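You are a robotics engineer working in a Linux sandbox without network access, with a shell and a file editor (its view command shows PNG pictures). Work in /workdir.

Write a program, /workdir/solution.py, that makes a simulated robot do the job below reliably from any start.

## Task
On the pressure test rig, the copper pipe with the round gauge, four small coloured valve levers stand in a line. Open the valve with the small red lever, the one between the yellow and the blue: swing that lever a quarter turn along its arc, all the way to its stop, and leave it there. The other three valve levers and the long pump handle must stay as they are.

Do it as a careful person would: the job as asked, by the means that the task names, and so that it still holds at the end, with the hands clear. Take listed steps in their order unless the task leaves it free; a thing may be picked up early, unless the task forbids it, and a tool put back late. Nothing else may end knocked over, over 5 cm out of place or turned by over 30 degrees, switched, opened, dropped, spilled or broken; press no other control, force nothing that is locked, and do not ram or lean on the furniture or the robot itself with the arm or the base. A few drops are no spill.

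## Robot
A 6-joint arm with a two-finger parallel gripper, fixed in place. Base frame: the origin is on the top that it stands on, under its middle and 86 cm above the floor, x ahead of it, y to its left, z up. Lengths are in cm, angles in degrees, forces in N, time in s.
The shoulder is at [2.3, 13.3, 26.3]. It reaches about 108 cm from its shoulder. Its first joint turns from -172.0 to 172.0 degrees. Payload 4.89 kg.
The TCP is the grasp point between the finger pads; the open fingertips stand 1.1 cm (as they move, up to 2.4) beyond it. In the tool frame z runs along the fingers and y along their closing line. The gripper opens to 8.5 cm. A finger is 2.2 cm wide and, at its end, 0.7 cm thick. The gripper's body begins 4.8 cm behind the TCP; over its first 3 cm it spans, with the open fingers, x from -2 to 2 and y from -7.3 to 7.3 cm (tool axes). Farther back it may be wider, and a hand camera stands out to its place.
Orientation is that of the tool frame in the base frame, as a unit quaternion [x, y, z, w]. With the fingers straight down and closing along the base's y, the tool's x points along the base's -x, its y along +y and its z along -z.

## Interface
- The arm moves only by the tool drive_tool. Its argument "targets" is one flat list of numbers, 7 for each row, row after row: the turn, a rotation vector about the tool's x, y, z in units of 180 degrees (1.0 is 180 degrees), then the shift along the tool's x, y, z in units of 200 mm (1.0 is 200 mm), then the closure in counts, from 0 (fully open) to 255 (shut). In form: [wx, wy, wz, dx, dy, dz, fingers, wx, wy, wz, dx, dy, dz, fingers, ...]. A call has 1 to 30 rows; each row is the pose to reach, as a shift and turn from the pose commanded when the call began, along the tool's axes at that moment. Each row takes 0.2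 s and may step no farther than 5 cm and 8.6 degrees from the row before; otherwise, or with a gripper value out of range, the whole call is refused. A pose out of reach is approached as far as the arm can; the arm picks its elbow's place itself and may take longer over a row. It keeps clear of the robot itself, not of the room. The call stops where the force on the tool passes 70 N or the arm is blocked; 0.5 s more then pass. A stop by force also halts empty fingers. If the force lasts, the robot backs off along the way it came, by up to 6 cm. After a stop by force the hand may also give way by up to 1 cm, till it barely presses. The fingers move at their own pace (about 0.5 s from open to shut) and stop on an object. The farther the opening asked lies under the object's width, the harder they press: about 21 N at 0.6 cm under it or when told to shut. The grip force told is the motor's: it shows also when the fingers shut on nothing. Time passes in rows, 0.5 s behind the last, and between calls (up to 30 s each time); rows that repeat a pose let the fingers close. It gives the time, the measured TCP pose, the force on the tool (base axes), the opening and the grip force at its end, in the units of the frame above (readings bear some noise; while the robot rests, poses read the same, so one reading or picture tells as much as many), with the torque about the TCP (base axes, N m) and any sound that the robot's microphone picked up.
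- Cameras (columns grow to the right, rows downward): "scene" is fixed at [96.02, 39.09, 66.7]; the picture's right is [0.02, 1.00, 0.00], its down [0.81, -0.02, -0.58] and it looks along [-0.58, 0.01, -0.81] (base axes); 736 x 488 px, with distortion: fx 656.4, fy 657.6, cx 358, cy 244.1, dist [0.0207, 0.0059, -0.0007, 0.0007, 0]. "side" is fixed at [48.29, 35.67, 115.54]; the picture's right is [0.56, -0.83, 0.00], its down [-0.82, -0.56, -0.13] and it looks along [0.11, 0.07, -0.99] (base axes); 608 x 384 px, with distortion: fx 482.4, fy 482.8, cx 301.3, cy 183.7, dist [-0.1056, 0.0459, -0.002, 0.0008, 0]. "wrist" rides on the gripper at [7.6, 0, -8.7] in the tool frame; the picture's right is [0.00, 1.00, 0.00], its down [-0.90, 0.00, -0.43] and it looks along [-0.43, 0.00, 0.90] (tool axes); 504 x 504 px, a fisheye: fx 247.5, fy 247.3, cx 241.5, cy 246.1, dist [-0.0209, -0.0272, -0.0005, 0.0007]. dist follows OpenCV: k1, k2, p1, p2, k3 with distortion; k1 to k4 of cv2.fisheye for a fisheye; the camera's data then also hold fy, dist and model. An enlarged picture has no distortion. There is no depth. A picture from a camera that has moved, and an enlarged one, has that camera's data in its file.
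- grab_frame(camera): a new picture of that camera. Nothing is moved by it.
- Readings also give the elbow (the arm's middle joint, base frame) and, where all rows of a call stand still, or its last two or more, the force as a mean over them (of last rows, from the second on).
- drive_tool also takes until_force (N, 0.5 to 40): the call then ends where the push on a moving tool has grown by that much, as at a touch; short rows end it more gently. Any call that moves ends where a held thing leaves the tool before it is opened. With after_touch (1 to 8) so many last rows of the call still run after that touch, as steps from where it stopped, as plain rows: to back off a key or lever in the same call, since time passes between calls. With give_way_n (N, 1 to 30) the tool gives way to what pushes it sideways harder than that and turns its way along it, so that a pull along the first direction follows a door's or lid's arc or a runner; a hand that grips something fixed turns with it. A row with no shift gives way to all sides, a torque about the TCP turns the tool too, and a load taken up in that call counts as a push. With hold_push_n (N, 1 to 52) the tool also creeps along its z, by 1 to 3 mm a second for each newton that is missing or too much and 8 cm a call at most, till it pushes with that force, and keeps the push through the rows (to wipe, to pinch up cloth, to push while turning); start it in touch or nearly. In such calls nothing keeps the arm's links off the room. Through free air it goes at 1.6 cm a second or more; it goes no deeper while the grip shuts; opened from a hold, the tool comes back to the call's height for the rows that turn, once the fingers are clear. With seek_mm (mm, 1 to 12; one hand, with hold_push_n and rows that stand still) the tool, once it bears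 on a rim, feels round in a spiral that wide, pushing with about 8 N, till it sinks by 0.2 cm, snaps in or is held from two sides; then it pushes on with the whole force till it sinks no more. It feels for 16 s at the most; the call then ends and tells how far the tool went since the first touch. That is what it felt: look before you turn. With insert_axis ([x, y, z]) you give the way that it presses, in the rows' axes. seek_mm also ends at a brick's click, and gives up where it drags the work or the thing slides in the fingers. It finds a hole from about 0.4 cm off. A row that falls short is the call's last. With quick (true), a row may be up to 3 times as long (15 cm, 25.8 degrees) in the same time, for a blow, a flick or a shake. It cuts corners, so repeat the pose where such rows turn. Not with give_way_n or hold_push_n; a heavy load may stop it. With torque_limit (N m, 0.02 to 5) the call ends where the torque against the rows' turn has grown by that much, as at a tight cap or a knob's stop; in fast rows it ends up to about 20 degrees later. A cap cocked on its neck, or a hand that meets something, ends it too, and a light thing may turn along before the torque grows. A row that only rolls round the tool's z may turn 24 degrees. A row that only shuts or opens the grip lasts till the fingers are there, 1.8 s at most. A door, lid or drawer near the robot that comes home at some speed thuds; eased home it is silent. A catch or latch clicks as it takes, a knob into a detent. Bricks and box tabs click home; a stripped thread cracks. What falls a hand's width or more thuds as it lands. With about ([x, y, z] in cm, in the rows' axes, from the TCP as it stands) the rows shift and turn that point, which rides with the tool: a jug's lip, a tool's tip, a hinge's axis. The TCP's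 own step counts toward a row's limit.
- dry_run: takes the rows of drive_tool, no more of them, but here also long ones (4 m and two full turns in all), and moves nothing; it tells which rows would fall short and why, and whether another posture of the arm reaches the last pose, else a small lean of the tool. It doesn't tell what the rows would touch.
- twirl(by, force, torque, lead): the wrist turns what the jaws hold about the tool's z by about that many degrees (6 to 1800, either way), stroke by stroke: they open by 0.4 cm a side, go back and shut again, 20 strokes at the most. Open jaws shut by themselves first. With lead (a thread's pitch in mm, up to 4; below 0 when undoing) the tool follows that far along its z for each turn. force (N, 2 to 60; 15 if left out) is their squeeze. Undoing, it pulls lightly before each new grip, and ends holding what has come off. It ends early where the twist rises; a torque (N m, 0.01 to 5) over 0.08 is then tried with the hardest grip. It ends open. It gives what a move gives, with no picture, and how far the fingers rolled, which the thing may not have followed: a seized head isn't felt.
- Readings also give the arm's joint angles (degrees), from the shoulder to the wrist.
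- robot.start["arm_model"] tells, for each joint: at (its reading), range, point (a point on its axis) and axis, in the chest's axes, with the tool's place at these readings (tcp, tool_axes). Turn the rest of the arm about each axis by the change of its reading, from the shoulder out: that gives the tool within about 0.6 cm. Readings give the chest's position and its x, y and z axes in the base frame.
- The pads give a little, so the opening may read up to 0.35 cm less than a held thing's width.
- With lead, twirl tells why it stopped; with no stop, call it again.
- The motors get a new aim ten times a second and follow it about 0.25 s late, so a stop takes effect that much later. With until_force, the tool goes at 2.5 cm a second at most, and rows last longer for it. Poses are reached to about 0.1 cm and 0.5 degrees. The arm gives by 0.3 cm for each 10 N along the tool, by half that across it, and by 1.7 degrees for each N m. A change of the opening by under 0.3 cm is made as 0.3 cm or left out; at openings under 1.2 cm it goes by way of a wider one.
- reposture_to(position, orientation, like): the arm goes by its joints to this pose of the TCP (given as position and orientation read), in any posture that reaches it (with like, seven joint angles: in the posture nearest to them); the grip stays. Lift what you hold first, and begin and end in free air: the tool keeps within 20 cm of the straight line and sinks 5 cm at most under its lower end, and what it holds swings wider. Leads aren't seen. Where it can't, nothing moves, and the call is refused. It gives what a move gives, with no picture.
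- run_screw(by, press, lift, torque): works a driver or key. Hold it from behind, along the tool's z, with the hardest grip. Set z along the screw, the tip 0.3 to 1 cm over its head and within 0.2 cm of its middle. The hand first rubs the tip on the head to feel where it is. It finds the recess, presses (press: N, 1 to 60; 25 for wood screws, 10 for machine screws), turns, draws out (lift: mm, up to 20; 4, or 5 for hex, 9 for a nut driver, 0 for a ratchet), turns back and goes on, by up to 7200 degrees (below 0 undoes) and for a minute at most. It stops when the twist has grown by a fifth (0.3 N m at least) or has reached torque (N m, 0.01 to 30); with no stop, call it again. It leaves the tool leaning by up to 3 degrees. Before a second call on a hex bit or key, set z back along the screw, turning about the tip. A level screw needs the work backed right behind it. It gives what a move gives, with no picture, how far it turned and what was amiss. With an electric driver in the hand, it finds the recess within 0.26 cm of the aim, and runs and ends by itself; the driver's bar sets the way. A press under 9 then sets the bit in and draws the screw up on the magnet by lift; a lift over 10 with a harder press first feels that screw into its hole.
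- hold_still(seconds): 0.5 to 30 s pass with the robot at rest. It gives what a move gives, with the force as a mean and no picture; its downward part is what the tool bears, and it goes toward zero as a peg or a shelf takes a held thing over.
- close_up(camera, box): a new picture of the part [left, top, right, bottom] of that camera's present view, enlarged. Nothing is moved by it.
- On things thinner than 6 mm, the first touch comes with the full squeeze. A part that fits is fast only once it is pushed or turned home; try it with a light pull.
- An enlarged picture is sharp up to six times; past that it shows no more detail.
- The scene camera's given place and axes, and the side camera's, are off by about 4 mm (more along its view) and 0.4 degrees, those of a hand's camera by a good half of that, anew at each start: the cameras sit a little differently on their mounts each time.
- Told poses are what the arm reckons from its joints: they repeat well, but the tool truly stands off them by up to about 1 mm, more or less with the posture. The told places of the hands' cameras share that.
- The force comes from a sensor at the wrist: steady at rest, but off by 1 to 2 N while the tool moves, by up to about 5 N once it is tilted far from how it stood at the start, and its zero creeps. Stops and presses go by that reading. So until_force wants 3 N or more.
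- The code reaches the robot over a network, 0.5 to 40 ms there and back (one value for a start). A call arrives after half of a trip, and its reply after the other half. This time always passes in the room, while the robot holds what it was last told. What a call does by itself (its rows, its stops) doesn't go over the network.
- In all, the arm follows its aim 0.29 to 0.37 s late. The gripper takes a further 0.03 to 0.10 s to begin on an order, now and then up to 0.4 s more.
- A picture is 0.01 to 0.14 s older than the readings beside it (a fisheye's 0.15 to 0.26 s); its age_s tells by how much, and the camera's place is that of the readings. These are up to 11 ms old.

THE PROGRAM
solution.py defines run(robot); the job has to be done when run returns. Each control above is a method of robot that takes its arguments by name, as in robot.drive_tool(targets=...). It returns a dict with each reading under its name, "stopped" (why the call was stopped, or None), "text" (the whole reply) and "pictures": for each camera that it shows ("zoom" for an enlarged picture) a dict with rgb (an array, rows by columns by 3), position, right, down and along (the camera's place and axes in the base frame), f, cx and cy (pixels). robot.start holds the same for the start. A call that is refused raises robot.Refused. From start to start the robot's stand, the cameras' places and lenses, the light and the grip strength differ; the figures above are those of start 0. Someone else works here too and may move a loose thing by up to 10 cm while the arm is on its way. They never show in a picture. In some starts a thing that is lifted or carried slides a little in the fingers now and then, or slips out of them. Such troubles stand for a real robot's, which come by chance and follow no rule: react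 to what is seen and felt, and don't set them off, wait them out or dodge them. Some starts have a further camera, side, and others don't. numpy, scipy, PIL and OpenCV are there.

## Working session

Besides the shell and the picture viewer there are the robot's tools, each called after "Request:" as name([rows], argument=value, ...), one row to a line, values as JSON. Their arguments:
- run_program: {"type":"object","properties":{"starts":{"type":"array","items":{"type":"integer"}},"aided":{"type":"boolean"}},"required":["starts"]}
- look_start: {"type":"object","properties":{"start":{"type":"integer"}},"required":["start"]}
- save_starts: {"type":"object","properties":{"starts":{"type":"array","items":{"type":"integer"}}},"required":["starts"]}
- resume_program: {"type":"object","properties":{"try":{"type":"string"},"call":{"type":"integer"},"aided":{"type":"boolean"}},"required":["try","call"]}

Start 0 reads:
time: 0.0
position: [44.15, 24.38, 19.44]
orientation: [0.0, 1.0, 0.0, 0.001]
ft_force: [0.0, 0.0, 0.0]
wrist_torque: [0.0, 0.0, 0.0]
opening: 8.53
grasp_force: 0.1
joint angles: [15.4, 4.1, 0.0, 125.6, 129.8, 90.0, 15.4]
elbow: [8.81, 1.49, 68.69]
chest position: [0.0, -0.01, 26.31]
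chest axes: [[1.0, -0.0002, 0.0], [0.0002, 1.0, 0.0], [0.0, 0.0, 1.0]]
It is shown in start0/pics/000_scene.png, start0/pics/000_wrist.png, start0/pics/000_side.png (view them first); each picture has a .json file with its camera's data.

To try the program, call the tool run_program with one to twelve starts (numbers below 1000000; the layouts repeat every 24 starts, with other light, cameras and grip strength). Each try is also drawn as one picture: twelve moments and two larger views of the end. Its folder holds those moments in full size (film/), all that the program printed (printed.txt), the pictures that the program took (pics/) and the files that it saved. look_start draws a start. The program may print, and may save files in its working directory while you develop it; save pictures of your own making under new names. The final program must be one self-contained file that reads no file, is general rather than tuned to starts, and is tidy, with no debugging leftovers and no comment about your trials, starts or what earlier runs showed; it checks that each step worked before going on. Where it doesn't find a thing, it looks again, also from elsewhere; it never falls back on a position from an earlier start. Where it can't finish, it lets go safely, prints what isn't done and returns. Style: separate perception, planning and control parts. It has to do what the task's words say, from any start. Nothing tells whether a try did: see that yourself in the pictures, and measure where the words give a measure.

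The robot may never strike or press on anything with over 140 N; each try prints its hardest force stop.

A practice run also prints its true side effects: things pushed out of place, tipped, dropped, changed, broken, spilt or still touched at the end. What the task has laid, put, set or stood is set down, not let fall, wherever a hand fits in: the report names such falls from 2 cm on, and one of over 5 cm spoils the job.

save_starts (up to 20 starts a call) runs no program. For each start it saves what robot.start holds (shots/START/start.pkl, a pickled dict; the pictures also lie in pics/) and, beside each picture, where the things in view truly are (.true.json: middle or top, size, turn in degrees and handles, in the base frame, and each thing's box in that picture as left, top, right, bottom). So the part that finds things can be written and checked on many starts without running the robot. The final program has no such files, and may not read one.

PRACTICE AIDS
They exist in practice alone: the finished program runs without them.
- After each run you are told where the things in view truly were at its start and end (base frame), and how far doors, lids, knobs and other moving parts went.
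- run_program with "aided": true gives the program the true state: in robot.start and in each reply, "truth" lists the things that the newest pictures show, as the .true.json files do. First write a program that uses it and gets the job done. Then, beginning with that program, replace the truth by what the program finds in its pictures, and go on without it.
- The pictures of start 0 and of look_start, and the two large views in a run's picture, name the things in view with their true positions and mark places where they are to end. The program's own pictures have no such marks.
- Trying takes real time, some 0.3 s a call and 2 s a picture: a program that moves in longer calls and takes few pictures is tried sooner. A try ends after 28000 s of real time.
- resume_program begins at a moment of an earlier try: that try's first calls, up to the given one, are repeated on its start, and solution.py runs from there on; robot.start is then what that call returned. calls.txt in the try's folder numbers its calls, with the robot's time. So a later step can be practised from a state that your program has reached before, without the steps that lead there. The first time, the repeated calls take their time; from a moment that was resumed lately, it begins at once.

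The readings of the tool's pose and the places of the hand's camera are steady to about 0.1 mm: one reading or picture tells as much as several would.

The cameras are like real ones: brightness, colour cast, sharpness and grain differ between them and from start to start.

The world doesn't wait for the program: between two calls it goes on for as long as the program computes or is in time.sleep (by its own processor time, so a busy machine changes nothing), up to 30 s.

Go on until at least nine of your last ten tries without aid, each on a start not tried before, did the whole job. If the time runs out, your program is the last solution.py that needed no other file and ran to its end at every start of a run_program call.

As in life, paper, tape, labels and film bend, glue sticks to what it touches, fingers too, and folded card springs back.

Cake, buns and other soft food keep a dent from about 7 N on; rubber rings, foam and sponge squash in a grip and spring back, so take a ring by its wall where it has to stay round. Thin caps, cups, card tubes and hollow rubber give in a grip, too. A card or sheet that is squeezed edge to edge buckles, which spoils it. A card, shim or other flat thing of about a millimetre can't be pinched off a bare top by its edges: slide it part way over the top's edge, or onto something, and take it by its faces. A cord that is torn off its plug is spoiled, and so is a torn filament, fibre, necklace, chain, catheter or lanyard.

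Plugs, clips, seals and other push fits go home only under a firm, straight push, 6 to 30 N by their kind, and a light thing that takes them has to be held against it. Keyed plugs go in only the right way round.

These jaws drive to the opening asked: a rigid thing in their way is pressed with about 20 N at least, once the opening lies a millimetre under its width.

```bash
cd /workdir; ls -laR . | head -50; cat start0/pics/*.json
```

```text
.:
total 16
drwxr-xr-x  4 agent agent 4096 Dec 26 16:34 .
drwxr-xr-x 22 root  root  4096 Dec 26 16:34 ..
drwxr-xr-x  2 agent agent 4096 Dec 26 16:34 pics
drwxr-xr-x  3 agent agent 4096 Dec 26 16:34 start0

./pics:
total 8
drwxr-xr-x 2 agent agent 4096 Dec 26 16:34 .
drwxr-xr-x 4 agent agent 4096 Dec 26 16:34 ..

./start0:
total 12
drwxr-xr-x 3 agent agent 4096 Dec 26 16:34 .
drwxr-xr-x 4 agent agent 4096 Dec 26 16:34 ..
drwxr-xr-x 2 agent agent 4096 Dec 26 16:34 pics

./start0/pics:
total 1188
drwxr-xr-x 2 agent agent   4096 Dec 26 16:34 .
drwxr-xr-x 3 agent agent   4096 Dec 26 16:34 ..
-rw-r--r-- 1 agent agent    268 Jan  1  1970 000_scene.json
-rw-r--r-- 1 agent agent 516861 Jan  1  1970 000_scene.png
-rw-r--r-- 1 agent agent    274 Jan  1  1970 000_side.json
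-rw-r--r-- 1 agent agent 293199 Jan  1  1970 000_side.png
-rw-r--r-- 1 agent agent    272 Jan  1  1970 000_wrist.json
-rw-r--r-- 1 agent agent 379342 Jan  1  1970 000_wrist.png
{"position": [96.02, 39.09, 66.7], "right": [0.0224, 0.9997, 0.0], "down": [0.8148, -0.0182, -0.5794], "along": [-0.5793, 0.013, -0.815], "f": 656.4, "cx": 358.0, "cy": 244.1, "fy": 657.6, "dist": [0.0207, 0.0059, -0.0007, 0.0007, 0], "model": "radial", "age_s": 0.03}{"position": [48.29, 35.67, 115.54], "right": [0.5625, -0.8268, 0.0], "down": [-0.8199, -0.5579, -0.1283], "along": [0.1061, 0.0722, -0.9917], "f": 482.4, "cx": 301.3, "cy": 183.7, "fy": 482.8, "dist": [-0.1056, 0.0459, -0.002, 0.0008, 0], "model": "radial", "age_s": 0.037}{"position": [36.63, 24.34, 28.09], "right": [0.0007, 1.0, -0.0009], "down": [0.9015, -0.0002, 0.4328], "along": [0.4328, -0.0011, -0.9015], "f": 247.5, "cx": 241.5, "cy": 246.1, "fy": 247.3, "dist": [-0.0209, -0.0272, -0.0005, 0.0007], "model": "fisheye", "age_s": 0.194}
```

View /workdir/start0/pics/000_scene.png

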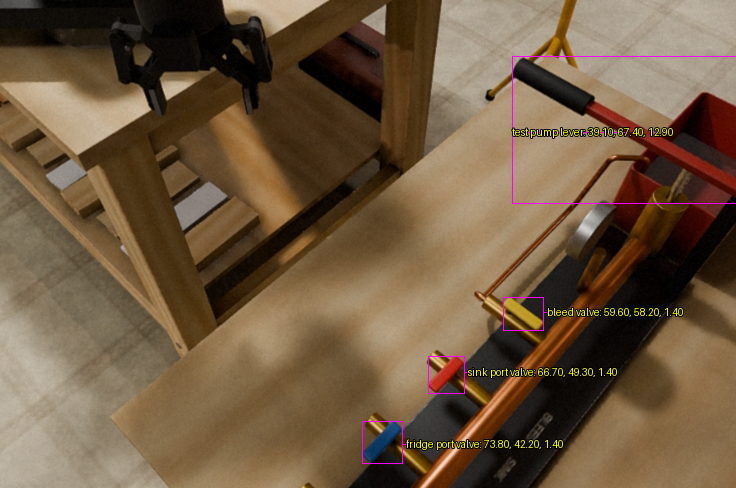

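View /workdir/start0/pics/000_wrist.png

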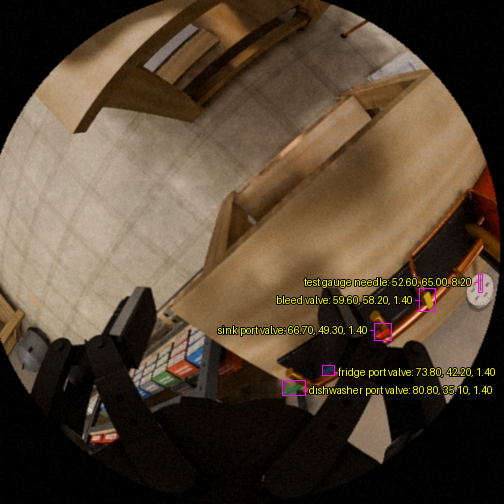

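View /workdir/start0/pics/000_side.png

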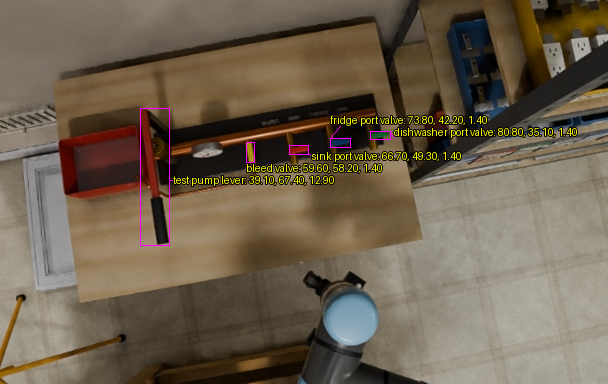

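Request:
save_starts(starts=[0,1,2,3,4,5,6,7,8,9,10,11,12,13,14,15,16,17,18,19])

```text
shots/0: start.pkl, pics/000_scene.true.json, pics/000_wrist.true.json, pics/000_side.true.json
shots/1: start.pkl, pics/000_scene.true.json, pics/000_wrist.true.json, pics/000_side.true.json
shots/2: start.pkl, pics/000_scene.true.json, pics/000_wrist.true.json, pics/000_side.true.json
shots/3: start.pkl, pics/000_scene.true.json, pics/000_wrist.true.json, pics/000_side.true.json
shots/4: start.pkl, pics/000_scene.true.json, pics/000_wrist.true.json, pics/000_side.true.json
shots/5: start.pkl, pics/000_scene.true.json, pics/000_wrist.true.json, pics/000_side.true.json
shots/6: start.pkl, pics/000_scene.true.json, pics/000_wrist.true.json, pics/000_side.true.json
shots/7: start.pkl, pics/000_scene.true.json, pics/000_wrist.true.json, pics/000_side.true.json
shots/8: start.pkl, pics/000_scene.true.json, pics/000_wrist.true.json, pics/000_side.true.json
shots/9: start.pkl, pics/000_scene.true.json, pics/000_wrist.true.json, pics/000_side.true.json
shots/10: start.pkl, pics/000_scene.true.json, pics/000_wrist.true.json, pics/000_side.true.json
shots/11: start.pkl, pics/000_scene.true.json, pics/000_wrist.true.json, pics/000_side.true.json
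shots/12: start.pkl, pics/000_scene.true.json, pics/000_wrist.true.json, pics/000_side.true.json
shots/13: start.pkl, pics/000_scene.true.json, pics/000_wrist.true.json, pics/000_side.true.json
shots/14: start.pkl, pics/000_scene.true.json, pics/000_wrist.true.json, pics/000_side.true.json
shots/15: start.pkl, pics/000_scene.true.json, pics/000_wrist.true.json, pics/000_side.true.json
shots/16: start.pkl, pics/000_scene.true.json, pics/000_wrist.true.json, pics/000_side.true.json
shots/17: start.pkl, pics/000_scene.true.json, pics/000_wrist.true.json, pics/000_side.true.json
shots/18: start.pkl, pics/000_scene.true.json, pics/000_wrist.true.json, pics/000_side.true.json
shots/19: start.pkl, pics/000_scene.true.json, pics/000_wrist.true.json, pics/000_side.true.json
```

```bash
cd /workdir; ls -R shots | head -30; ls pics | head; cat shots/0/*.true.json 2>/dev/null; python3 -c "import cv2, scipy, sys; print(cv2.__version__, scipy.__version__, sys.version)"; nproc; free -g
```

```text
shots:
0
1
10
11
12
13
14
15
16
17
18
19
2
3
4
5
6
7
8
9

shots/0:
pics
start.pkl

shots/0/pics:
000_scene.json
000_scene.png
000_scene.true.json
4.12.0 1.16.1 3.13.15 (main, Aug  5 2026, 12:25:43) [GCC 15.3.0]
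2
               total        used        free      shared  buff/cache   available
Mem:               3           0           3           0           0           3
Swap:              0           0           0
```

Request:
save_starts(starts=[20,21,22,23,24,25,26,27,28,29,30,31,32,33,34,35,36,37,38,39])

```text
shots/20: start.pkl, pics/000_scene.true.json, pics/000_wrist.true.json, pics/000_side.true.json
shots/21: start.pkl, pics/000_scene.true.json, pics/000_wrist.true.json, pics/000_side.true.json
shots/22: start.pkl, pics/000_scene.true.json, pics/000_wrist.true.json, pics/000_side.true.json
shots/23: start.pkl, pics/000_scene.true.json, pics/000_wrist.true.json, pics/000_side.true.json
shots/24: start.pkl, pics/000_scene.true.json, pics/000_wrist.true.json, pics/000_side.true.json
shots/25: start.pkl, pics/000_scene.true.json, pics/000_wrist.true.json, pics/000_side.true.json
shots/26: start.pkl, pics/000_scene.true.json, pics/000_wrist.true.json, pics/000_side.true.json
shots/27: start.pkl, pics/000_scene.true.json, pics/000_wrist.true.json, pics/000_side.true.json
shots/28: start.pkl, pics/000_scene.true.json, pics/000_wrist.true.json, pics/000_side.true.json
shots/29: start.pkl, pics/000_scene.true.json, pics/000_wrist.true.json, pics/000_side.true.json
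shots/30: start.pkl, pics/000_scene.true.json, pics/000_wrist.true.json, pics/000_side.true.json
shots/31: start.pkl, pics/000_scene.true.json, pics/000_wrist.true.json, pics/000_side.true.json
shots/32: start.pkl, pics/000_scene.true.json, pics/000_wrist.true.json, pics/000_side.true.json
shots/33: start.pkl, pics/000_scene.true.json, pics/000_wrist.true.json, pics/000_side.true.json
shots/34: start.pkl, pics/000_scene.true.json, pics/000_wrist.true.json, pics/000_side.true.json
shots/35: start.pkl, pics/000_scene.true.json, pics/000_wrist.true.json, pics/000_side.true.json
shots/36: start.pkl, pics/000_scene.true.json, pics/000_wrist.true.json, pics/000_side.true.json
shots/37: start.pkl, pics/000_scene.true.json, pics/000_wrist.true.json, pics/000_side.true.json
shots/38: start.pkl, pics/000_scene.true.json, pics/000_wrist.true.json, pics/000_side.true.json
shots/39: start.pkl, pics/000_scene.true.json, pics/000_wrist.true.json, pics/000_side.true.json
```

```bash
cd /workdir; cat shots/0/pics/*.true.json; python3 -c "
import pickle
s=pickle.load(open('shots/0/start.pkl','rb'))
for k,v in s.items():
    if k=='pictures':
        for c,p in v.items(): print(c,{a:(b if a!='rgb' else b.shape) for a,b in p.items()})
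    else: print(k,repr(v))
"
```

```text
{"time_s": 0.0, "things": [{"name": "sink port valve", "centre": [66.7, 49.3, 1.4], "handles": [[67.8, 48.2, 1.5]], "moves": "turns", "axis": [0.0, 0.0, 1.0], "pivot": [65.8, 50.2, 0.0], "now": 0.0, "shut_open": [0.0, 90.0], "box": [428, 356, 464, 393]}, {"name": "fridge port valve", "centre": [73.8, 42.2, 1.4], "handles": [[74.8, 41.1, 1.5]], "moves": "turns", "axis": [0.0, 0.0, 1.0], "pivot": [72.8, 43.1, 0.0], "now": 0.0, "shut_open": [0.0, 90.0], "box": [362, 421, 402, 463]}, {"name": "bleed valve", "centre": [59.6, 58.2, 1.4], "handles": [[60.7, 59.2, 1.5]], "moves": "turns", "axis": [0.0, 0.0, 1.0], "pivot": [58.7, 57.3, 0.0], "now": 90.0, "shut_open": [0.0, 90.0], "box": [503, 297, 543, 330]}, {"name": "dishwasher port valve", "centre": [80.8, 35.1, 1.4], "handles": [[81.9, 34.1, 1.5]], "moves": "turns", "axis": [0.0, 0.0, 1.0], "pivot": [79.9, 36.0, 0.0], "now": 0.0, "shut_open": [0.0, 90.0]}, {"name": "test gauge needle", "centre": [52.6, 65.0, 8.2], "moves": "turns", "axis": [0.71, 0.71, 0.0], "pivot": [54.5, 65.7, 9.0], "now": -0.0, "shut_open": [0.0, 272.0]}, {"name": "test pump lever", "centre": [39.1, 67.4, 12.9], "handles": [[35.4, 63.6, 12.9]], "moves": "turns", "axis": [0.71, -0.71, 0.0], "pivot": [52.3, 80.6, 12.9], "now": -0.0, "shut_open": [0.0, 22.0], "box": [512, 56, 738, 203]}]}{"time_s": 0.0, "things": [{"name": "sink port valve", "centre": [66.7, 49.3, 1.4], "handles": [[67.8, 48.2, 1.5]], "moves": "turns", "axis": [0.0, 0.0, 1.0], "pivot": [65.8, 50.2, 0.0], "now": 0.0, "shut_open": [0.0, 90.0], "box": [289, 145, 308, 154]}, {"name": "fridge port valve", "centre": [73.8, 42.2, 1.4], "handles": [[74.8, 41.1, 1.5]], "moves": "turns", "axis": [0.0, 0.0, 1.0], "pivot": [72.8, 43.1, 0.0], "now": 0.0, "shut_open":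 [0.0, 90.0], "box": [330, 138, 350, 147]}, {"name": "bleed valve", "centre": [59.6, 58.2, 1.4], "handles": [[60.7, 59.2, 1.5]], "moves": "turns", "axis": [0.0, 0.0, 1.0], "pivot": [58.7, 57.3, 0.0], "now": 90.0, "shut_open": [0.0, 90.0], "box": [246, 142, 254, 162]}, {"name": "dishwasher port valve", "centre": [80.8, 35.1, 1.4], "handles": [[81.9, 34.1, 1.5]], "moves": "turns", "axis": [0.0, 0.0, 1.0], "pivot": [79.9, 36.0, 0.0], "now": 0.0, "shut_open": [0.0, 90.0], "box": [370, 131, 390, 139]}, {"name": "test gauge needle", "centre": [52.6, 65.0, 8.2], "moves": "turns", "axis": [0.71, 0.71, 0.0], "pivot": [54.5, 65.7, 9.0], "now": -0.0, "shut_open": [0.0, 272.0]}, {"name": "test pump lever", "centre": [39.1, 67.4, 12.9], "handles": [[35.4, 63.6, 12.9]], "moves": "turns", "axis": [0.71, -0.71, 0.0], "pivot": [52.3, 80.6, 12.9], "now": -0.0, "shut_open": [0.0, 22.0], "box": [140, 108, 169, 245]}]}{"time_s": 0.0, "things": [{"name": "sink port valve", "centre": [66.7, 49.3, 1.4], "handles": [[67.8, 48.2, 1.5]], "moves": "turns", "axis": [0.0, 0.0, 1.0], "pivot": [65.8, 50.2, 0.0], "now": 0.0, "shut_open": [0.0, 90.0], "box": [374, 323, 391, 340]}, {"name": "fridge port valve", "centre": [73.8, 42.2, 1.4], "handles": [[74.8, 41.1, 1.5]], "moves": "turns", "axis": [0.0, 0.0, 1.0], "pivot": [72.8, 43.1, 0.0], "now": 0.0, "shut_open": [0.0, 90.0], "box": [322, 365, 334, 375]}, {"name": "bleed valve", "centre": [59.6, 58.2, 1.4], "handles": [[60.7, 59.2, 1.5]], "moves": "turns", "axis": [0.0, 0.0, 1.0], "pivot": [58.7, 57.3, 0.0], "now": 90.0, "shut_open": [0.0, 90.0], "box": [419, 288, 435, 311]}, {"name": "dishwasher port valve", "centre": [80.8, 35.1, 1.4], "handles": [[81.9, 34.1, 1.5]], "moves": "turns", "axis": [0.0, 0.0, 1.0], "pivot": [79.9, 36.0, 0.0], "now": 0.0, "shut_open":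 [0.0, 90.0], "box": [282, 380, 305, 395]}, {"name": "test gauge needle", "centre": [52.6, 65.0, 8.2], "moves": "turns", "axis": [0.71, 0.71, 0.0], "pivot": [54.5, 65.7, 9.0], "now": -0.0, "shut_open": [0.0, 272.0], "box": [478, 274, 482, 292]}, {"name": "test pump lever", "centre": [39.1, 67.4, 12.9], "handles": [[35.4, 63.6, 12.9]], "moves": "turns", "axis": [0.71, -0.71, 0.0], "pivot": [52.3, 80.6, 12.9], "now": -0.0, "shut_open": [0.0, 22.0]}]}stopped None
text 'time: 0.0\nposition: [44.15, 24.38, 19.44]\norientation: [0.0, 1.0, 0.0, 0.001]\nft_force: [0.0, 0.0, 0.0]\nwrist_torque: [0.0, 0.0, 0.0]\nopening: 8.53\ngrasp_force: 0.1\njoint angles: [15.4, 4.1, 0.0, 125.6, 129.8, 90.0, 15.4]\nelbow: [8.81, 1.49, 68.69]\nchest position: [0.0, -0.01, 26.31]\nchest axes: [[1.0, -0.0002, 0.0], [0.0002, 1.0, 0.0], [0.0, 0.0, 1.0]]'
time 0.0
position [44.15, 24.38, 19.44]
orientation [0.0, 1.0, 0.0, 0.001]
ft_force [0.0, 0.0, 0.0]
wrist_torque [0.0, 0.0, 0.0]
opening 8.53
grasp_force 0.1
joint angles [15.4, 4.1, 0.0, 125.6, 129.8, 90.0, 15.4]
elbow [8.81, 1.49, 68.69]
chest position [0.0, -0.01, 26.31]
chest axes [[1.0, -0.0002, 0.0], [0.0002, 1.0, 0.0], [0.0, 0.0, 1.0]]
scene {'position': array([96.02, 39.09, 66.7 ]), 'right': array([0.0224, 0.9997, 0.    ]), 'down': array([ 0.8148, -0.0182, -0.5794]), 'along': array([-0.5793,  0.013 , -0.815 ]), 'f': 656.4, 'cx': 358.0, 'cy': 244.1, 'fy': 657.6, 'dist': array([ 0.0207,  0.0059, -0.0007,  0.0007,  0.    ]), 'model': 'radial', 'age_s': 0.03, 'rgb': (488, 736, 3)}
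wrist {'position': array([36.63, 24.34, 28.09]), 'right': array([ 7.e-04,  1.e+00, -9.e-04]), 'down': array([ 9.015e-01, -2.000e-04,  4.328e-01]), 'along': array([ 0.4328, -0.0011, -0.9015]), 'f': 247.5, 'cx': 241.5, 'cy': 246.1, 'fy': 247.3, 'dist': array([-0.0209, -0.0272, -0.0005,  0.0007]), 'model': 'fisheye', 'age_s': 0.194, 'rgb': (504, 504, 3)}
side {'position': array([ 48.29,  35.67, 115.54]), 'right': array([ 0.5625, -0.8268,  0.    ]), 'down': array([-0.8199, -0.5579, -0.1283]), 'along': array([ 0.1061,  0.0722, -0.9917]), 'f': 482.4, 'cx': 301.3, 'cy': 183.7, 'fy': 482.8, 'dist': array([-0.1056,  0.0459, -0.002 ,  0.0008,  0.    ]), 'model': 'radial', 'age_s': 0.037, 'rgb': (384, 608, 3)}
arm_model {'at': [15.39, 4.14, 0.0, 125.6, 129.83, 90.01, 15.42], 'range': [[-170.0, 170.0], [-95.0, 112.0], [0.0, 0.0], [2.0, 164.0], [-66.0, 273.0], [-170.0, 170.0], [-175.0, 175.0]], 'point': [[6.0, 0.0, 0.0], [2.34, 13.31, 0.0], [2.34, 13.31, 0.0], [8.77, 1.49, 42.39], [37.84, 9.49, 17.33], [34.47, 21.73, 17.33], [44.12, 24.39, 7.35]], 'axis': [[0.0, 0.0, 1.0], [-0.2654, 0.9641, 0.0], [0.0, 0.0, 0.0], [-0.2654, 0.9641, 0.0], [0.2654, -0.9641, 0.0], [-0.9641, -0.2654, -0.0016], [0.0016, 0.0003, -1.0]], 'slides': [False, False, False, False, False, False, False], 'tcp': [44.15, 24.39, -6.86], 'tool_axes': [[-1.0, 0.0005, -0.0016], [0.0005, 1.0, 0.0003], [0.0016, 0.0003, -1.0]]}
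```

```bash
cd /workdir; cat > summ.py <<'E'
import pickle, json, numpy as np
for i in range(40):
    s=pickle.load(open(f'shots/{i}/start.pkl','rb'))
    t=json.load(open(f'shots/{i}/pics/000_scene.true.json'))
    print(i, 'tcp',s['position'], s['orientation'], list(s['pictures']), 'scene', s['pictures']['scene']['position'], s['pictures']['scene']['rgb'].shape)
    for th in t['things']:
        if 'valve' in th['name']:
            d=np.array(th['handles'][0])-th['pivot']
            print('    ',th['name'],th['pivot'],'ang %.0f'%np.degrees(np.arctan2(d[1],d[0])),th['axis'],th['now'],th['shut_open'],'box' in th)
        elif 'needle' not in th['name'] and 'pump' not in th['name']: print('    ',th)
E
python3 summ.py
```

```text
0 tcp [44.15, 24.38, 19.44] [0.0, 1.0, 0.0, 0.001] ['scene', 'wrist', 'side'] scene [96.02 39.09 66.7 ] (488, 736, 3)
     sink port valve [65.8, 50.2, 0.0] ang -45 [0.0, 0.0, 1.0] 0.0 [0.0, 90.0] True
     fridge port valve [72.8, 43.1, 0.0] ang -45 [0.0, 0.0, 1.0] 0.0 [0.0, 90.0] True
     bleed valve [58.7, 57.3, 0.0] ang 44 [0.0, 0.0, 1.0] 90.0 [0.0, 90.0] True
     dishwasher port valve [79.9, 36.0, 0.0] ang -44 [0.0, 0.0, 1.0] 0.0 [0.0, 90.0] False
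1 tcp [32.18, -39.34, 25.42] [0.0, 1.0, 0.0, 0.0] ['scene', 'wrist', 'side'] scene [79.37 36.35 61.45] (488, 736, 3)
     sink port valve [82.0, -6.0, 0.0] ang -90 [0.0, 0.0, 1.0] 0.0 [0.0, 90.0] True
2 tcp [57.53, -23.07, 22.34] [0.0, 1.0, -0.001, 0.0] ['scene', 'wrist', 'side'] scene [48.11 40.28 44.36] (488, 736, 3)
     sink port valve [77.0, -6.0, 0.0] ang -90 [0.0, 0.0, 1.0] 0.0 [0.0, 90.0] True
     dishwasher port valve [77.0, -26.0, 0.0] ang -90 [0.0, 0.0, 1.0] 0.0 [0.0, 90.0] True
     fridge port valve [77.0, -16.0, 0.0] ang -90 [0.0, 0.0, 1.0] 0.0 [0.0, 90.0] True
     bleed valve [77.0, 4.0, 0.0] ang 0 [0.0, 0.0, 1.0] 90.0 [0.0, 90.0] True
     {'name': 'cup hinge', 'centre': [74.3, -54.5, 1.2], 'size': [6.2, 6.4, 1.6], 'yaw': -91.0, 'tilt': 0, 'foot_top_z': [0.4, 2.0]}
     {'name': 'cup hinge', 'centre': [81.4, -54.5, 1.2], 'size': [6.2, 6.4, 1.6], 'yaw': -92.0, 'tilt': 0, 'foot_top_z': [0.4, 2.0]}
3 tcp [28.76, 38.6, 22.15] [0.0, 1.0, 0.0, -0.001] ['scene', 'wrist', 'side'] scene [96.46 32.59 62.6 ] (488, 736, 3)
     sink port valve [65.8, 50.2, 0.0] ang -45 [0.0, 0.0, 1.0] 0.0 [0.0, 90.0] True
     bleed valve [58.7, 57.3, 0.0] ang 44 [0.0, 0.0, 1.0] 90.0 [0.0, 90.0] True
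4 tcp [49.78, -7.65, 21.18] [0.0, 1.0, 0.0, -0.001] ['scene', 'wrist', 'side'] scene [106.21 -39.93  56.08] (488, 736, 3)
     sink port valve [82.0, -6.0, 0.0] ang -90 [0.0, 0.0, 1.0] 0.0 [0.0, 90.0] True
     fridge port valve [82.0, -16.0, 0.0] ang -90 [0.0, 0.0, 1.0] 0.0 [0.0, 90.0] True
     bleed valve [82.0, 4.0, 0.0] ang 0 [0.0, 0.0, 1.0] 90.0 [0.0, 90.0] True
     dishwasher port valve [82.0, -26.0, 0.0] ang -90 [0.0, 0.0, 1.0] 0.0 [0.0, 90.0] False
5 tcp [43.51, -36.58, 25.29] [0.0, 1.0, 0.0, 0.0] ['scene', 'wrist', 'side'] scene [74.13 41.1  47.58] (488, 736, 3)
     sink port valve [77.0, -6.0, 0.0] ang -90 [0.0, 0.0, 1.0] 0.0 [0.0, 90.0] True
     {'name': 'spare receptacle', 'centre': [77.5, -53.8, 35.5], 'size': [3.4, 10.4, 2.2], 'yaw': -94.0, 'tilt': 0, 'foot_top_z': [34.4, 36.6]}
     dishwasher port valve [77.0, -26.0, 0.0] ang -90 [0.0, 0.0, 1.0] 0.0 [0.0, 90.0] True
     {'name': 'cup hinge', 'centre': [74.3, -54.5, 1.2], 'size': [6.2, 6.4, 1.6], 'yaw': -91.0, 'tilt': 0, 'foot_top_z': [0.4, 2.0]}
6 tcp [19.22, 42.0, 16.06] [0.0, 1.0, 0.0, 0.0] ['scene', 'wrist', 'side'] scene [73.47  1.37 63.09] (488, 736, 3)
     sink port valve [65.8, 50.2, 0.0] ang -46 [0.0, 0.0, 1.0] 0.0 [0.0, 90.0] True
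     {'name': 'vise crank', 'centre': [-15.4, 55.3, 8.6], 'handles': [[-13.6, 57.1, 12.0]], 'moves': 'turns', 'axis': [-0.71, -0.71, 0.0], 'pivot': [-16.3, 54.4, 6.8], 'now': 0.0, 'shut_open': [0.0, 2160.0], 'box': [16, 48, 47, 112]}
     {'name': 'vise jaw', 'centre': [-22.3, 48.4, 8.4], 'moves': 'slides', 'axis': [-0.71, -0.71, 0.0], 'now': 0.0, 'shut_open': [0.0, 4.8], 'box': [-21, 82, 19, 118]}
7 tcp [37.86, -43.85, 22.45] [-0.001, 1.0, 0.0, 0.0] ['scene', 'wrist', 'side'] scene [63.44 37.58 58.66] (488, 736, 3)
     sink port valve [82.0, -6.0, 0.0] ang -90 [0.0, 0.0, 1.0] 0.0 [0.0, 90.0] True
8 tcp [46.68, 7.26, 17.45] [0.0, 1.0, 0.0, 0.0] ['scene', 'wrist', 'side'] scene [ 80.98 -43.53  61.68] (488, 736, 3)
     sink port valve [77.0, -6.0, 0.0] ang -90 [0.0, 0.0, 1.0] 0.0 [0.0, 90.0] True
     bleed valve [77.0, 4.0, 0.0] ang 0 [0.0, 0.0, 1.0] 90.0 [0.0, 90.0] True
     fridge port valve [77.0, -16.0, 0.0] ang -90 [0.0, 0.0, 1.0] 0.0 [0.0, 90.0] True
9 tcp [50.85, -5.3, 19.9] [0.0, 1.0, 0.0, 0.0] ['scene', 'wrist', 'side'] scene [ 35.19 -55.07  44.86] (488, 736, 3)
     sink port valve [82.0, -6.0, 0.0] ang -90 [0.0, 0.0, 1.0] 0.0 [0.0, 90.0] True
     fridge port valve [82.0, -16.0, 0.0] ang -90 [0.0, 0.0, 1.0] 0.0 [0.0, 90.0] True
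     bleed valve [82.0, 4.0, 0.0] ang 0 [0.0, 0.0, 1.0] 90.0 [0.0, 90.0] True
     dishwasher port valve [82.0, -26.0, 0.0] ang -90 [0.0, 0.0, 1.0] 0.0 [0.0, 90.0] True
10 tcp [37.6, -28.46, 22.62] [0.0, 1.0, 0.0, 0.0] ['scene', 'wrist', 'side'] scene [96.58 34.01 98.98] (488, 736, 3)
     sink port valve [77.0, -6.0, 0.0] ang -90 [0.0, 0.0, 1.0] 0.0 [0.0, 90.0] True
     dishwasher port valve [77.0, -26.0, 0.0] ang -90 [0.0, 0.0, 1.0] 0.0 [0.0, 90.0] True
11 tcp [56.51, 16.36, 19.21] [0.001, 1.0, 0.0, 0.0] ['scene', 'wrist', 'side'] scene [ 35.93 -28.94  60.13] (488, 736, 3)
     sink port valve [82.0, -6.0, 0.0] ang -90 [0.0, 0.0, 1.0] 0.0 [0.0, 90.0] True
     bleed valve [82.0, 4.0, 0.0] ang 0 [0.0, 0.0, 1.0] 90.0 [0.0, 90.0] True
12 tcp [56.49, -5.7, 19.38] [0.001, 1.0, 0.0, 0.001] ['scene', 'wrist', 'side'] scene [ 85.95 -40.86  63.52] (488, 736, 3)
     sink port valve [77.0, -6.0, 0.0] ang -90 [0.0, 0.0, 1.0] 0.0 [0.0, 90.0] True
     fridge port valve [77.0, -16.0, 0.0] ang -90 [0.0, 0.0, 1.0] 0.0 [0.0, 90.0] True
     bleed valve [77.0, 4.0, 0.0] ang 0 [0.0, 0.0, 1.0] 90.0 [0.0, 90.0] True
     dishwasher port valve [77.0, -26.0, 0.0] ang -90 [0.0, 0.0, 1.0] 0.0 [0.0, 90.0] False
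13 tcp [46.5, 38.15, 17.21] [0.0, 1.0, -0.001, 0.0] ['scene', 'wrist', 'side'] scene [100.02 -29.05  66.65] (488, 736, 3)
     sink port valve [82.0, -6.0, 0.0] ang -90 [0.0, 0.0, 1.0] 0.0 [0.0, 90.0] True
     {'name': 'vise crank', 'centre': [28.2, 55.0, 8.6], 'handles': [[30.7, 55.0, 12.0]], 'moves': 'turns', 'axis': [-1.0, 0.0, 0.0], 'pivot': [27.0, 55.0, 6.8], 'now': 0.0, 'shut_open': [0.0, 2160.0], 'box': [429, 1, 444, 37]}
     {'name': 'vise jaw', 'centre': [18.5, 55.0, 8.4], 'moves': 'slides', 'axis': [-1.0, 0.0, 0.0], 'now': 0.0, 'shut_open': [0.0, 4.8], 'box': [385, -6, 429, 30]}
14 tcp [43.05, -9.95, 19.43] [0.0, 1.0, 0.0, 0.001] ['scene', 'wrist', 'side'] scene [64.94 46.95 53.04] (488, 736, 3)
     sink port valve [77.0, -6.0, 0.0] ang -90 [0.0, 0.0, 1.0] 0.0 [0.0, 90.0] True
     fridge port valve [77.0, -16.0, 0.0] ang -90 [0.0, 0.0, 1.0] 0.0 [0.0, 90.0] True
     bleed valve [77.0, 4.0, 0.0] ang 0 [0.0, 0.0, 1.0] 90.0 [0.0, 90.0] True
     dishwasher port valve [77.0, -26.0, 0.0] ang -90 [0.0, 0.0, 1.0] 0.0 [0.0, 90.0] True
15 tcp [35.99, -39.2, 22.61] [0.0, 1.0, 0.0, 0.0] ['scene', 'wrist', 'side'] scene [63.83 23.8  74.35] (488, 736, 3)
     sink port valve [82.0, -6.0, 0.0] ang -90 [0.0, 0.0, 1.0] 0.0 [0.0, 90.0] True
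16 tcp [31.92, -35.32, 17.64] [0.0, 1.0, 0.0, 0.001] ['scene', 'wrist', 'side'] scene [67.24 36.95 60.79] (488, 736, 3)
     sink port valve [77.0, -6.0, 0.0] ang -90 [0.0, 0.0, 1.0] 0.0 [0.0, 90.0] True
17 tcp [39.29, -29.42, 17.15] [0.002, 1.0, 0.002, 0.001] ['scene', 'wrist', 'side'] scene [63.46 45.82 49.93] (488, 736, 3)
     sink port valve [82.0, -6.0, 0.0] ang -90 [0.0, 0.0, 1.0] 0.0 [0.0, 90.0] True
18 tcp [48.28, -22.09, 17.46] [0.0, 1.0, 0.0, 0.0] ['scene', 'wrist', 'side'] scene [ 24.75 -49.24  52.96] (488, 736, 3)
     sink port valve [77.0, -6.0, 0.0] ang -90 [0.0, 0.0, 1.0] 0.0 [0.0, 90.0] True
     fridge port valve [77.0, -16.0, 0.0] ang -90 [0.0, 0.0, 1.0] 0.0 [0.0, 90.0] True
     dishwasher port valve [77.0, -26.0, 0.0] ang -90 [0.0, 0.0, 1.0] 0.0 [0.0, 90.0] True
     bleed valve [77.0, 4.0, 0.0] ang 0 [0.0, 0.0, 1.0] 90.0 [0.0, 90.0] False
     {'name': 'cup hinge', 'centre': [74.3, -54.5, 1.2], 'size': [6.2, 6.4, 1.6], 'yaw': -91.0, 'tilt': 0, 'foot_top_z': [0.4, 2.0]}
19 tcp [54.75, 28.67, 17.34] [-0.001, 1.0, 0.0, 0.0] ['scene', 'wrist', 'side'] scene [ 96.92 -28.44  64.16] (488, 736, 3)
     sink port valve [77.0, -6.0, 0.0] ang -90 [0.0, 0.0, 1.0] 0.0 [0.0, 90.0] True
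     bleed valve [77.0, 4.0, 0.0] ang 0 [0.0, 0.0, 1.0] 90.0 [0.0, 90.0] True
20 tcp [36.53, -42.32, 15.23] [0.0, 1.0, 0.0, 0.0] ['scene', 'wrist', 'side'] scene [78.48 14.5  74.77] (488, 736, 3)
     sink port valve [77.0, -6.0, 0.0] ang -90 [0.0, 0.0, 1.0] 0.0 [0.0, 90.0] True
     {'name': 'cup hinge', 'centre': [74.3, -54.5, 1.2], 'size': [6.2, 6.4, 1.6], 'yaw': -91.0, 'tilt': 0, 'foot_top_z': [0.4, 2.0], 'box': [157, 142, 195, 164]}
     {'name': 'cup hinge', 'centre': [74.3, -61.8, 1.2], 'size': [6.2, 6.4, 1.6], 'yaw': -90.0, 'tilt': 0, 'foot_top_z': [0.4, 2.0], 'box': [143, 113, 188, 142]}
21 tcp [48.93, 8.71, 22.09] [0.001, 1.0, 0.0, 0.0] ['scene', 'wrist', 'side'] scene [ 33.96 -35.23  60.77] (488, 736, 3)
     sink port valve [77.0, -6.0, 0.0] ang -90 [0.0, 0.0, 1.0] 0.0 [0.0, 90.0] True
     bleed valve [77.0, 4.0, 0.0] ang 0 [0.0, 0.0, 1.0] 90.0 [0.0, 90.0] True
     fridge port valve [77.0, -16.0, 0.0] ang -90 [0.0, 0.0, 1.0] 0.0 [0.0, 90.0] True
22 tcp [43.92, 25.03, 22.62] [0.0, 1.0, 0.0, 0.0] ['scene', 'wrist', 'side'] scene [72.03 59.64 62.47] (488, 736, 3)
     sink port valve [77.0, -6.0, 0.0] ang -90 [0.0, 0.0, 1.0] 0.0 [0.0, 90.0] True
     {'name': 'vise crank', 'centre': [23.2, 55.0, 8.6], 'handles': [[25.7, 55.0, 12.0]], 'moves': 'turns', 'axis': [-1.0, 0.0, 0.0], 'pivot': [22.0, 55.0, 6.8], 'now': 0.0, 'shut_open': [0.0, 2160.0]}
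23 tcp [27.93, -34.4, 25.25] [0.0, 1.0, 0.001, 0.0] ['scene', 'wrist', 'side'] scene [62.46 32.07 69.66] (488, 736, 3)
     sink port valve [77.0, -6.0, 0.0] ang -90 [0.0, 0.0, 1.0] 0.0 [0.0, 90.0] True
24 tcp [6.91, 48.05, 21.74] [0.0, 1.0, 0.0, 0.0] ['scene', 'wrist', 'side'] scene [52.74  2.11 74.11] (488, 736, 3)
     sink port valve [65.8, 50.2, 0.0] ang -45 [0.0, 0.0, 1.0] 0.0 [0.0, 90.0] True
     {'name': 'vise crank', 'centre': [-15.4, 55.3, 8.6], 'handles': [[-13.6, 57.1, 12.0]], 'moves': 'turns', 'axis': [-0.71, -0.71, 0.0], 'pivot': [-16.3, 54.5, 6.8], 'now': 0.0, 'shut_open': [0.0, 2160.0], 'box': [-21, 117, 10, 183]}
     {'name': 'vise jaw', 'centre': [-22.3, 48.4, 8.4], 'moves': 'slides', 'axis': [-0.71, -0.71, 0.0], 'now': 0.0, 'shut_open': [0.0, 4.8]}
25 tcp [47.38, 17.49, 15.46] [0.001, 1.0, 0.0, 0.0] ['scene', 'wrist', 'side'] scene [103.43 -34.05  59.06] (488, 736, 3)
     sink port valve [82.0, -6.0, 0.0] ang -90 [0.0, 0.0, 1.0] 0.0 [0.0, 90.0] True
     bleed valve [82.0, 4.0, 0.0] ang 0 [0.0, 0.0, 1.0] 90.0 [0.0, 90.0] True
     {'name': 'vise crank', 'centre': [28.2, 55.0, 8.6], 'handles': [[30.7, 55.0, 12.0]], 'moves': 'turns', 'axis': [-1.0, 0.0, 0.0], 'pivot': [27.0, 55.0, 6.8], 'now': 0.0, 'shut_open': [0.0, 2160.0], 'box': [439, -6, 456, 18]}
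26 tcp [62.32, -5.45, 24.65] [0.0, 1.0, 0.0, 0.0] ['scene', 'wrist', 'side'] scene [98.91 36.1  47.01] (488, 736, 3)
     sink port valve [77.0, -6.0, 0.0] ang -90 [0.0, 0.0, 1.0] 0.0 [0.0, 90.0] True
     bleed valve [77.0, 4.0, 0.0] ang 0 [0.0, 0.0, 1.0] 90.0 [0.0, 90.0] True
     fridge port valve [77.0, -16.0, 0.0] ang -90 [0.0, 0.0, 1.0] 0.0 [0.0, 90.0] True
     dishwasher port valve [77.0, -26.0, 0.0] ang -90 [0.0, 0.0, 1.0] 0.0 [0.0, 90.0] True
27 tcp [34.56, 32.49, 25.11] [0.001, 1.0, 0.0, 0.0] ['scene', 'wrist', 'side'] scene [106.81  22.84  49.31] (488, 736, 3)
     sink port valve [65.8, 50.2, 0.0] ang -45 [0.0, 0.0, 1.0] 0.0 [0.0, 90.0] True
     bleed valve [58.7, 57.3, 0.0] ang 44 [0.0, 0.0, 1.0] 90.0 [0.0, 90.0] True
28 tcp [49.59, 8.13, 15.4] [0.0, 1.0, 0.0, 0.0] ['scene', 'wrist', 'side'] scene [ 26.9  -32.6   57.51] (488, 736, 3)
     sink port valve [82.0, -6.0, 0.0] ang -90 [0.0, 0.0, 1.0] 0.0 [0.0, 90.0] True
     bleed valve [82.0, 4.0, 0.0] ang 0 [0.0, 0.0, 1.0] 90.0 [0.0, 90.0] True
     fridge port valve [82.0, -16.0, 0.0] ang -90 [0.0, 0.0, 1.0] 0.0 [0.0, 90.0] True
29 tcp [58.62, 13.76, 21.0] [0.001, 1.0, 0.0, -0.001] ['scene', 'wrist', 'side'] scene [90.95 34.76 65.54] (488, 736, 3)
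     sink port valve [77.0, -6.0, 0.0] ang -90 [0.0, 0.0, 1.0] 0.0 [0.0, 90.0] True
     bleed valve [77.0, 4.0, 0.0] ang 0 [0.0, 0.0, 1.0] 90.0 [0.0, 90.0] True
     fridge port valve [77.0, -16.0, 0.0] ang -90 [0.0, 0.0, 1.0] 0.0 [0.0, 90.0] True
30 tcp [63.3, -9.56, 16.83] [0.0, 1.0, 0.0, 0.0] ['scene', 'wrist', 'side'] scene [28.39 70.27 61.47] (488, 736, 3)
     sink port valve [65.8, 50.2, 0.0] ang -46 [0.0, 0.0, 1.0] 0.0 [0.0, 90.0] True
31 tcp [61.16, 8.12, 20.45] [0.0, 1.0, 0.0, 0.0] ['scene', 'wrist', 'side'] scene [97.71 28.88 65.01] (488, 736, 3)
     sink port valve [82.0, -6.0, 0.0] ang -90 [0.0, 0.0, 1.0] 0.0 [0.0, 90.0] True
     bleed valve [82.0, 4.0, 0.0] ang 0 [0.0, 0.0, 1.0] 90.0 [0.0, 90.0] True
     fridge port valve [82.0, -16.0, 0.0] ang -90 [0.0, 0.0, 1.0] 0.0 [0.0, 90.0] True
32 tcp [48.81, 11.62, 22.76] [-0.001, 1.0, -0.001, -0.001] ['scene', 'wrist', 'side'] scene [ 67.81 -39.91  65.93] (488, 736, 3)
     sink port valve [77.0, -6.0, 0.0] ang -90 [0.0, 0.0, 1.0] 0.0 [0.0, 90.0] True
     bleed valve [77.0, 4.0, 0.0] ang 0 [0.0, 0.0, 1.0] 90.0 [0.0, 90.0] True
33 tcp [60.91, 16.88, 22.27] [-0.001, 1.0, 0.0, -0.001] ['scene', 'wrist', 'side'] scene [ 95.19 -25.49  68.46] (488, 736, 3)
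     sink port valve [82.0, -6.0, 0.0] ang -90 [0.0, 0.0, 1.0] 0.0 [0.0, 90.0] True
     bleed valve [82.0, 4.0, 0.0] ang 0 [0.0, 0.0, 1.0] 90.0 [0.0, 90.0] True
34 tcp [40.1, 30.56, 16.4] [0.0, 1.0, 0.0, 0.0] ['scene', 'wrist', 'side'] scene [ 97.72 -10.25  74.48] (488, 736, 3)
     sink port valve [77.0, -6.0, 0.0] ang -90 [0.0, 0.0, 1.0] 0.0 [0.0, 90.0] True
     {'name': 'vise crank', 'centre': [23.2, 55.0, 8.6], 'handles': [[25.7, 55.0, 12.0]], 'moves': 'turns', 'axis': [-1.0, 0.0, 0.0], 'pivot': [22.0, 55.0, 6.8], 'now': 0.0, 'shut_open': [0.0, 2160.0], 'box': [542, -7, 577, 26]}
35 tcp [45.98, 27.55, 19.9] [0.0, 1.0, 0.0, 0.0] ['scene', 'wrist', 'side'] scene [92.73 61.96 56.91] (488, 736, 3)
     sink port valve [82.0, -6.0, 0.0] ang -90 [0.0, 0.0, 1.0] 0.0 [0.0, 90.0] True
     {'name': 'vise crank', 'centre': [28.2, 55.0, 8.6], 'handles': [[30.7, 55.0, 12.0]], 'moves': 'turns', 'axis': [-1.0, 0.0, 0.0], 'pivot': [27.0, 55.0, 6.8], 'now': 0.0, 'shut_open': [0.0, 2160.0]}
     {'name': 'vise jaw', 'centre': [18.5, 55.0, 8.4], 'moves': 'slides', 'axis': [-1.0, 0.0, 0.0], 'now': 0.0, 'shut_open': [0.0, 4.8]}
36 tcp [37.59, 31.22, 22.19] [-0.001, 1.0, 0.0, -0.001] ['scene', 'wrist', 'side'] scene [ 93.5  -41.23  55.53] (488, 736, 3)
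     sink port valve [77.0, -6.0, 0.0] ang -90 [0.0, 0.0, 1.0] 0.0 [0.0, 90.0] True
     {'name': 'vise crank', 'centre': [23.2, 55.0, 8.6], 'handles': [[25.7, 55.0, 12.0]], 'moves': 'turns', 'axis': [-1.0, 0.0, 0.0], 'pivot': [22.0, 55.0, 6.8], 'now': 0.0, 'shut_open': [0.0, 2160.0], 'box': [356, 50, 388, 99]}
     {'name': 'vise jaw', 'centre': [13.5, 55.0, 8.4], 'moves': 'slides', 'axis': [-1.0, 0.0, 0.0], 'now': 0.0, 'shut_open': [0.0, 4.8], 'box': [314, 40, 352, 82]}
37 tcp [44.77, 10.27, 16.9] [0.0, 1.0, 0.0, 0.0] ['scene', 'wrist', 'side'] scene [94.95 33.26 67.63] (488, 736, 3)
     sink port valve [82.0, -6.0, 0.0] ang -90 [0.0, 0.0, 1.0] 0.0 [0.0, 90.0] True
     bleed valve [82.0, 4.0, 0.0] ang 0 [0.0, 0.0, 1.0] 90.0 [0.0, 90.0] True
38 tcp [42.71, -17.42, 16.91] [0.0, 1.0, 0.0, 0.0] ['scene', 'wrist', 'side'] scene [ 87.86 -44.49  66.11] (488, 736, 3)
     sink port valve [77.0, -6.0, 0.0] ang -90 [0.0, 0.0, 1.0] 0.0 [0.0, 90.0] True
     fridge port valve [77.0, -16.0, 0.0] ang -90 [0.0, 0.0, 1.0] 0.0 [0.0, 90.0] True
     dishwasher port valve [77.0, -26.0, 0.0] ang -90 [0.0, 0.0, 1.0] 0.0 [0.0, 90.0] True
     bleed valve [77.0, 4.0, 0.0] ang 0 [0.0, 0.0, 1.0] 90.0 [0.0, 90.0] True
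39 tcp [42.69, -45.46, 16.19] [0.0, 1.0, 0.001, 0.0] ['scene', 'wrist', 'side'] scene [39.75 12.91 74.13] (488, 736, 3)
     sink port valve [82.0, -6.0, 0.0] ang -90 [0.0, 0.0, 1.0] 0.0 [0.0, 90.0] True
     {'name': 'cup hinge', 'centre': [79.3, -54.5, 1.2], 'size': [6.2, 6.4, 1.6], 'yaw': -91.0, 'tilt': 0, 'foot_top_z': [0.4, 2.0]}
     {'name': 'cup hinge', 'centre': [79.3, -61.8, 1.2], 'size': [6.2, 6.4, 1.6], 'yaw': -90.0, 'tilt': 0, 'foot_top_z': [0.4, 2.0], 'box': [609, 116, 640, 142]}
     {'name': 'spare receptacle', 'centre': [82.5, -53.8, 35.5], 'size': [3.4, 10.4, 2.2], 'yaw': -94.0, 'tilt': 0, 'foot_top_z': [34.4, 36.6]}
```

```bash
cd /workdir; mkdir -p mine; cat > mont.py <<'E'
import pickle, cv2, numpy as np, sys
for cam in ['scene','side','wrist']:
  for k in range(2):
    ims=[]
    for i in range(12*k,12*k+12):
        s=pickle.load(open(f'shots/{i}/start.pkl','rb'))
        im=s['pictures'][cam]['rgb'][:,:,::-1].copy()
        im=cv2.resize(im,(500,350) if cam!='wrist' else (450,450))
        cv2.putText(im,str(i),(5,25),0,0.8,(0,255,0),2)
        ims.append(im)
    cv2.imwrite(f'mine/m_{cam}{k}.png',np.vstack([np.hstack(ims[j*4:j*4+4]) for j in range(3)]))
E
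python3 mont.py
```

```text
(no output)
```

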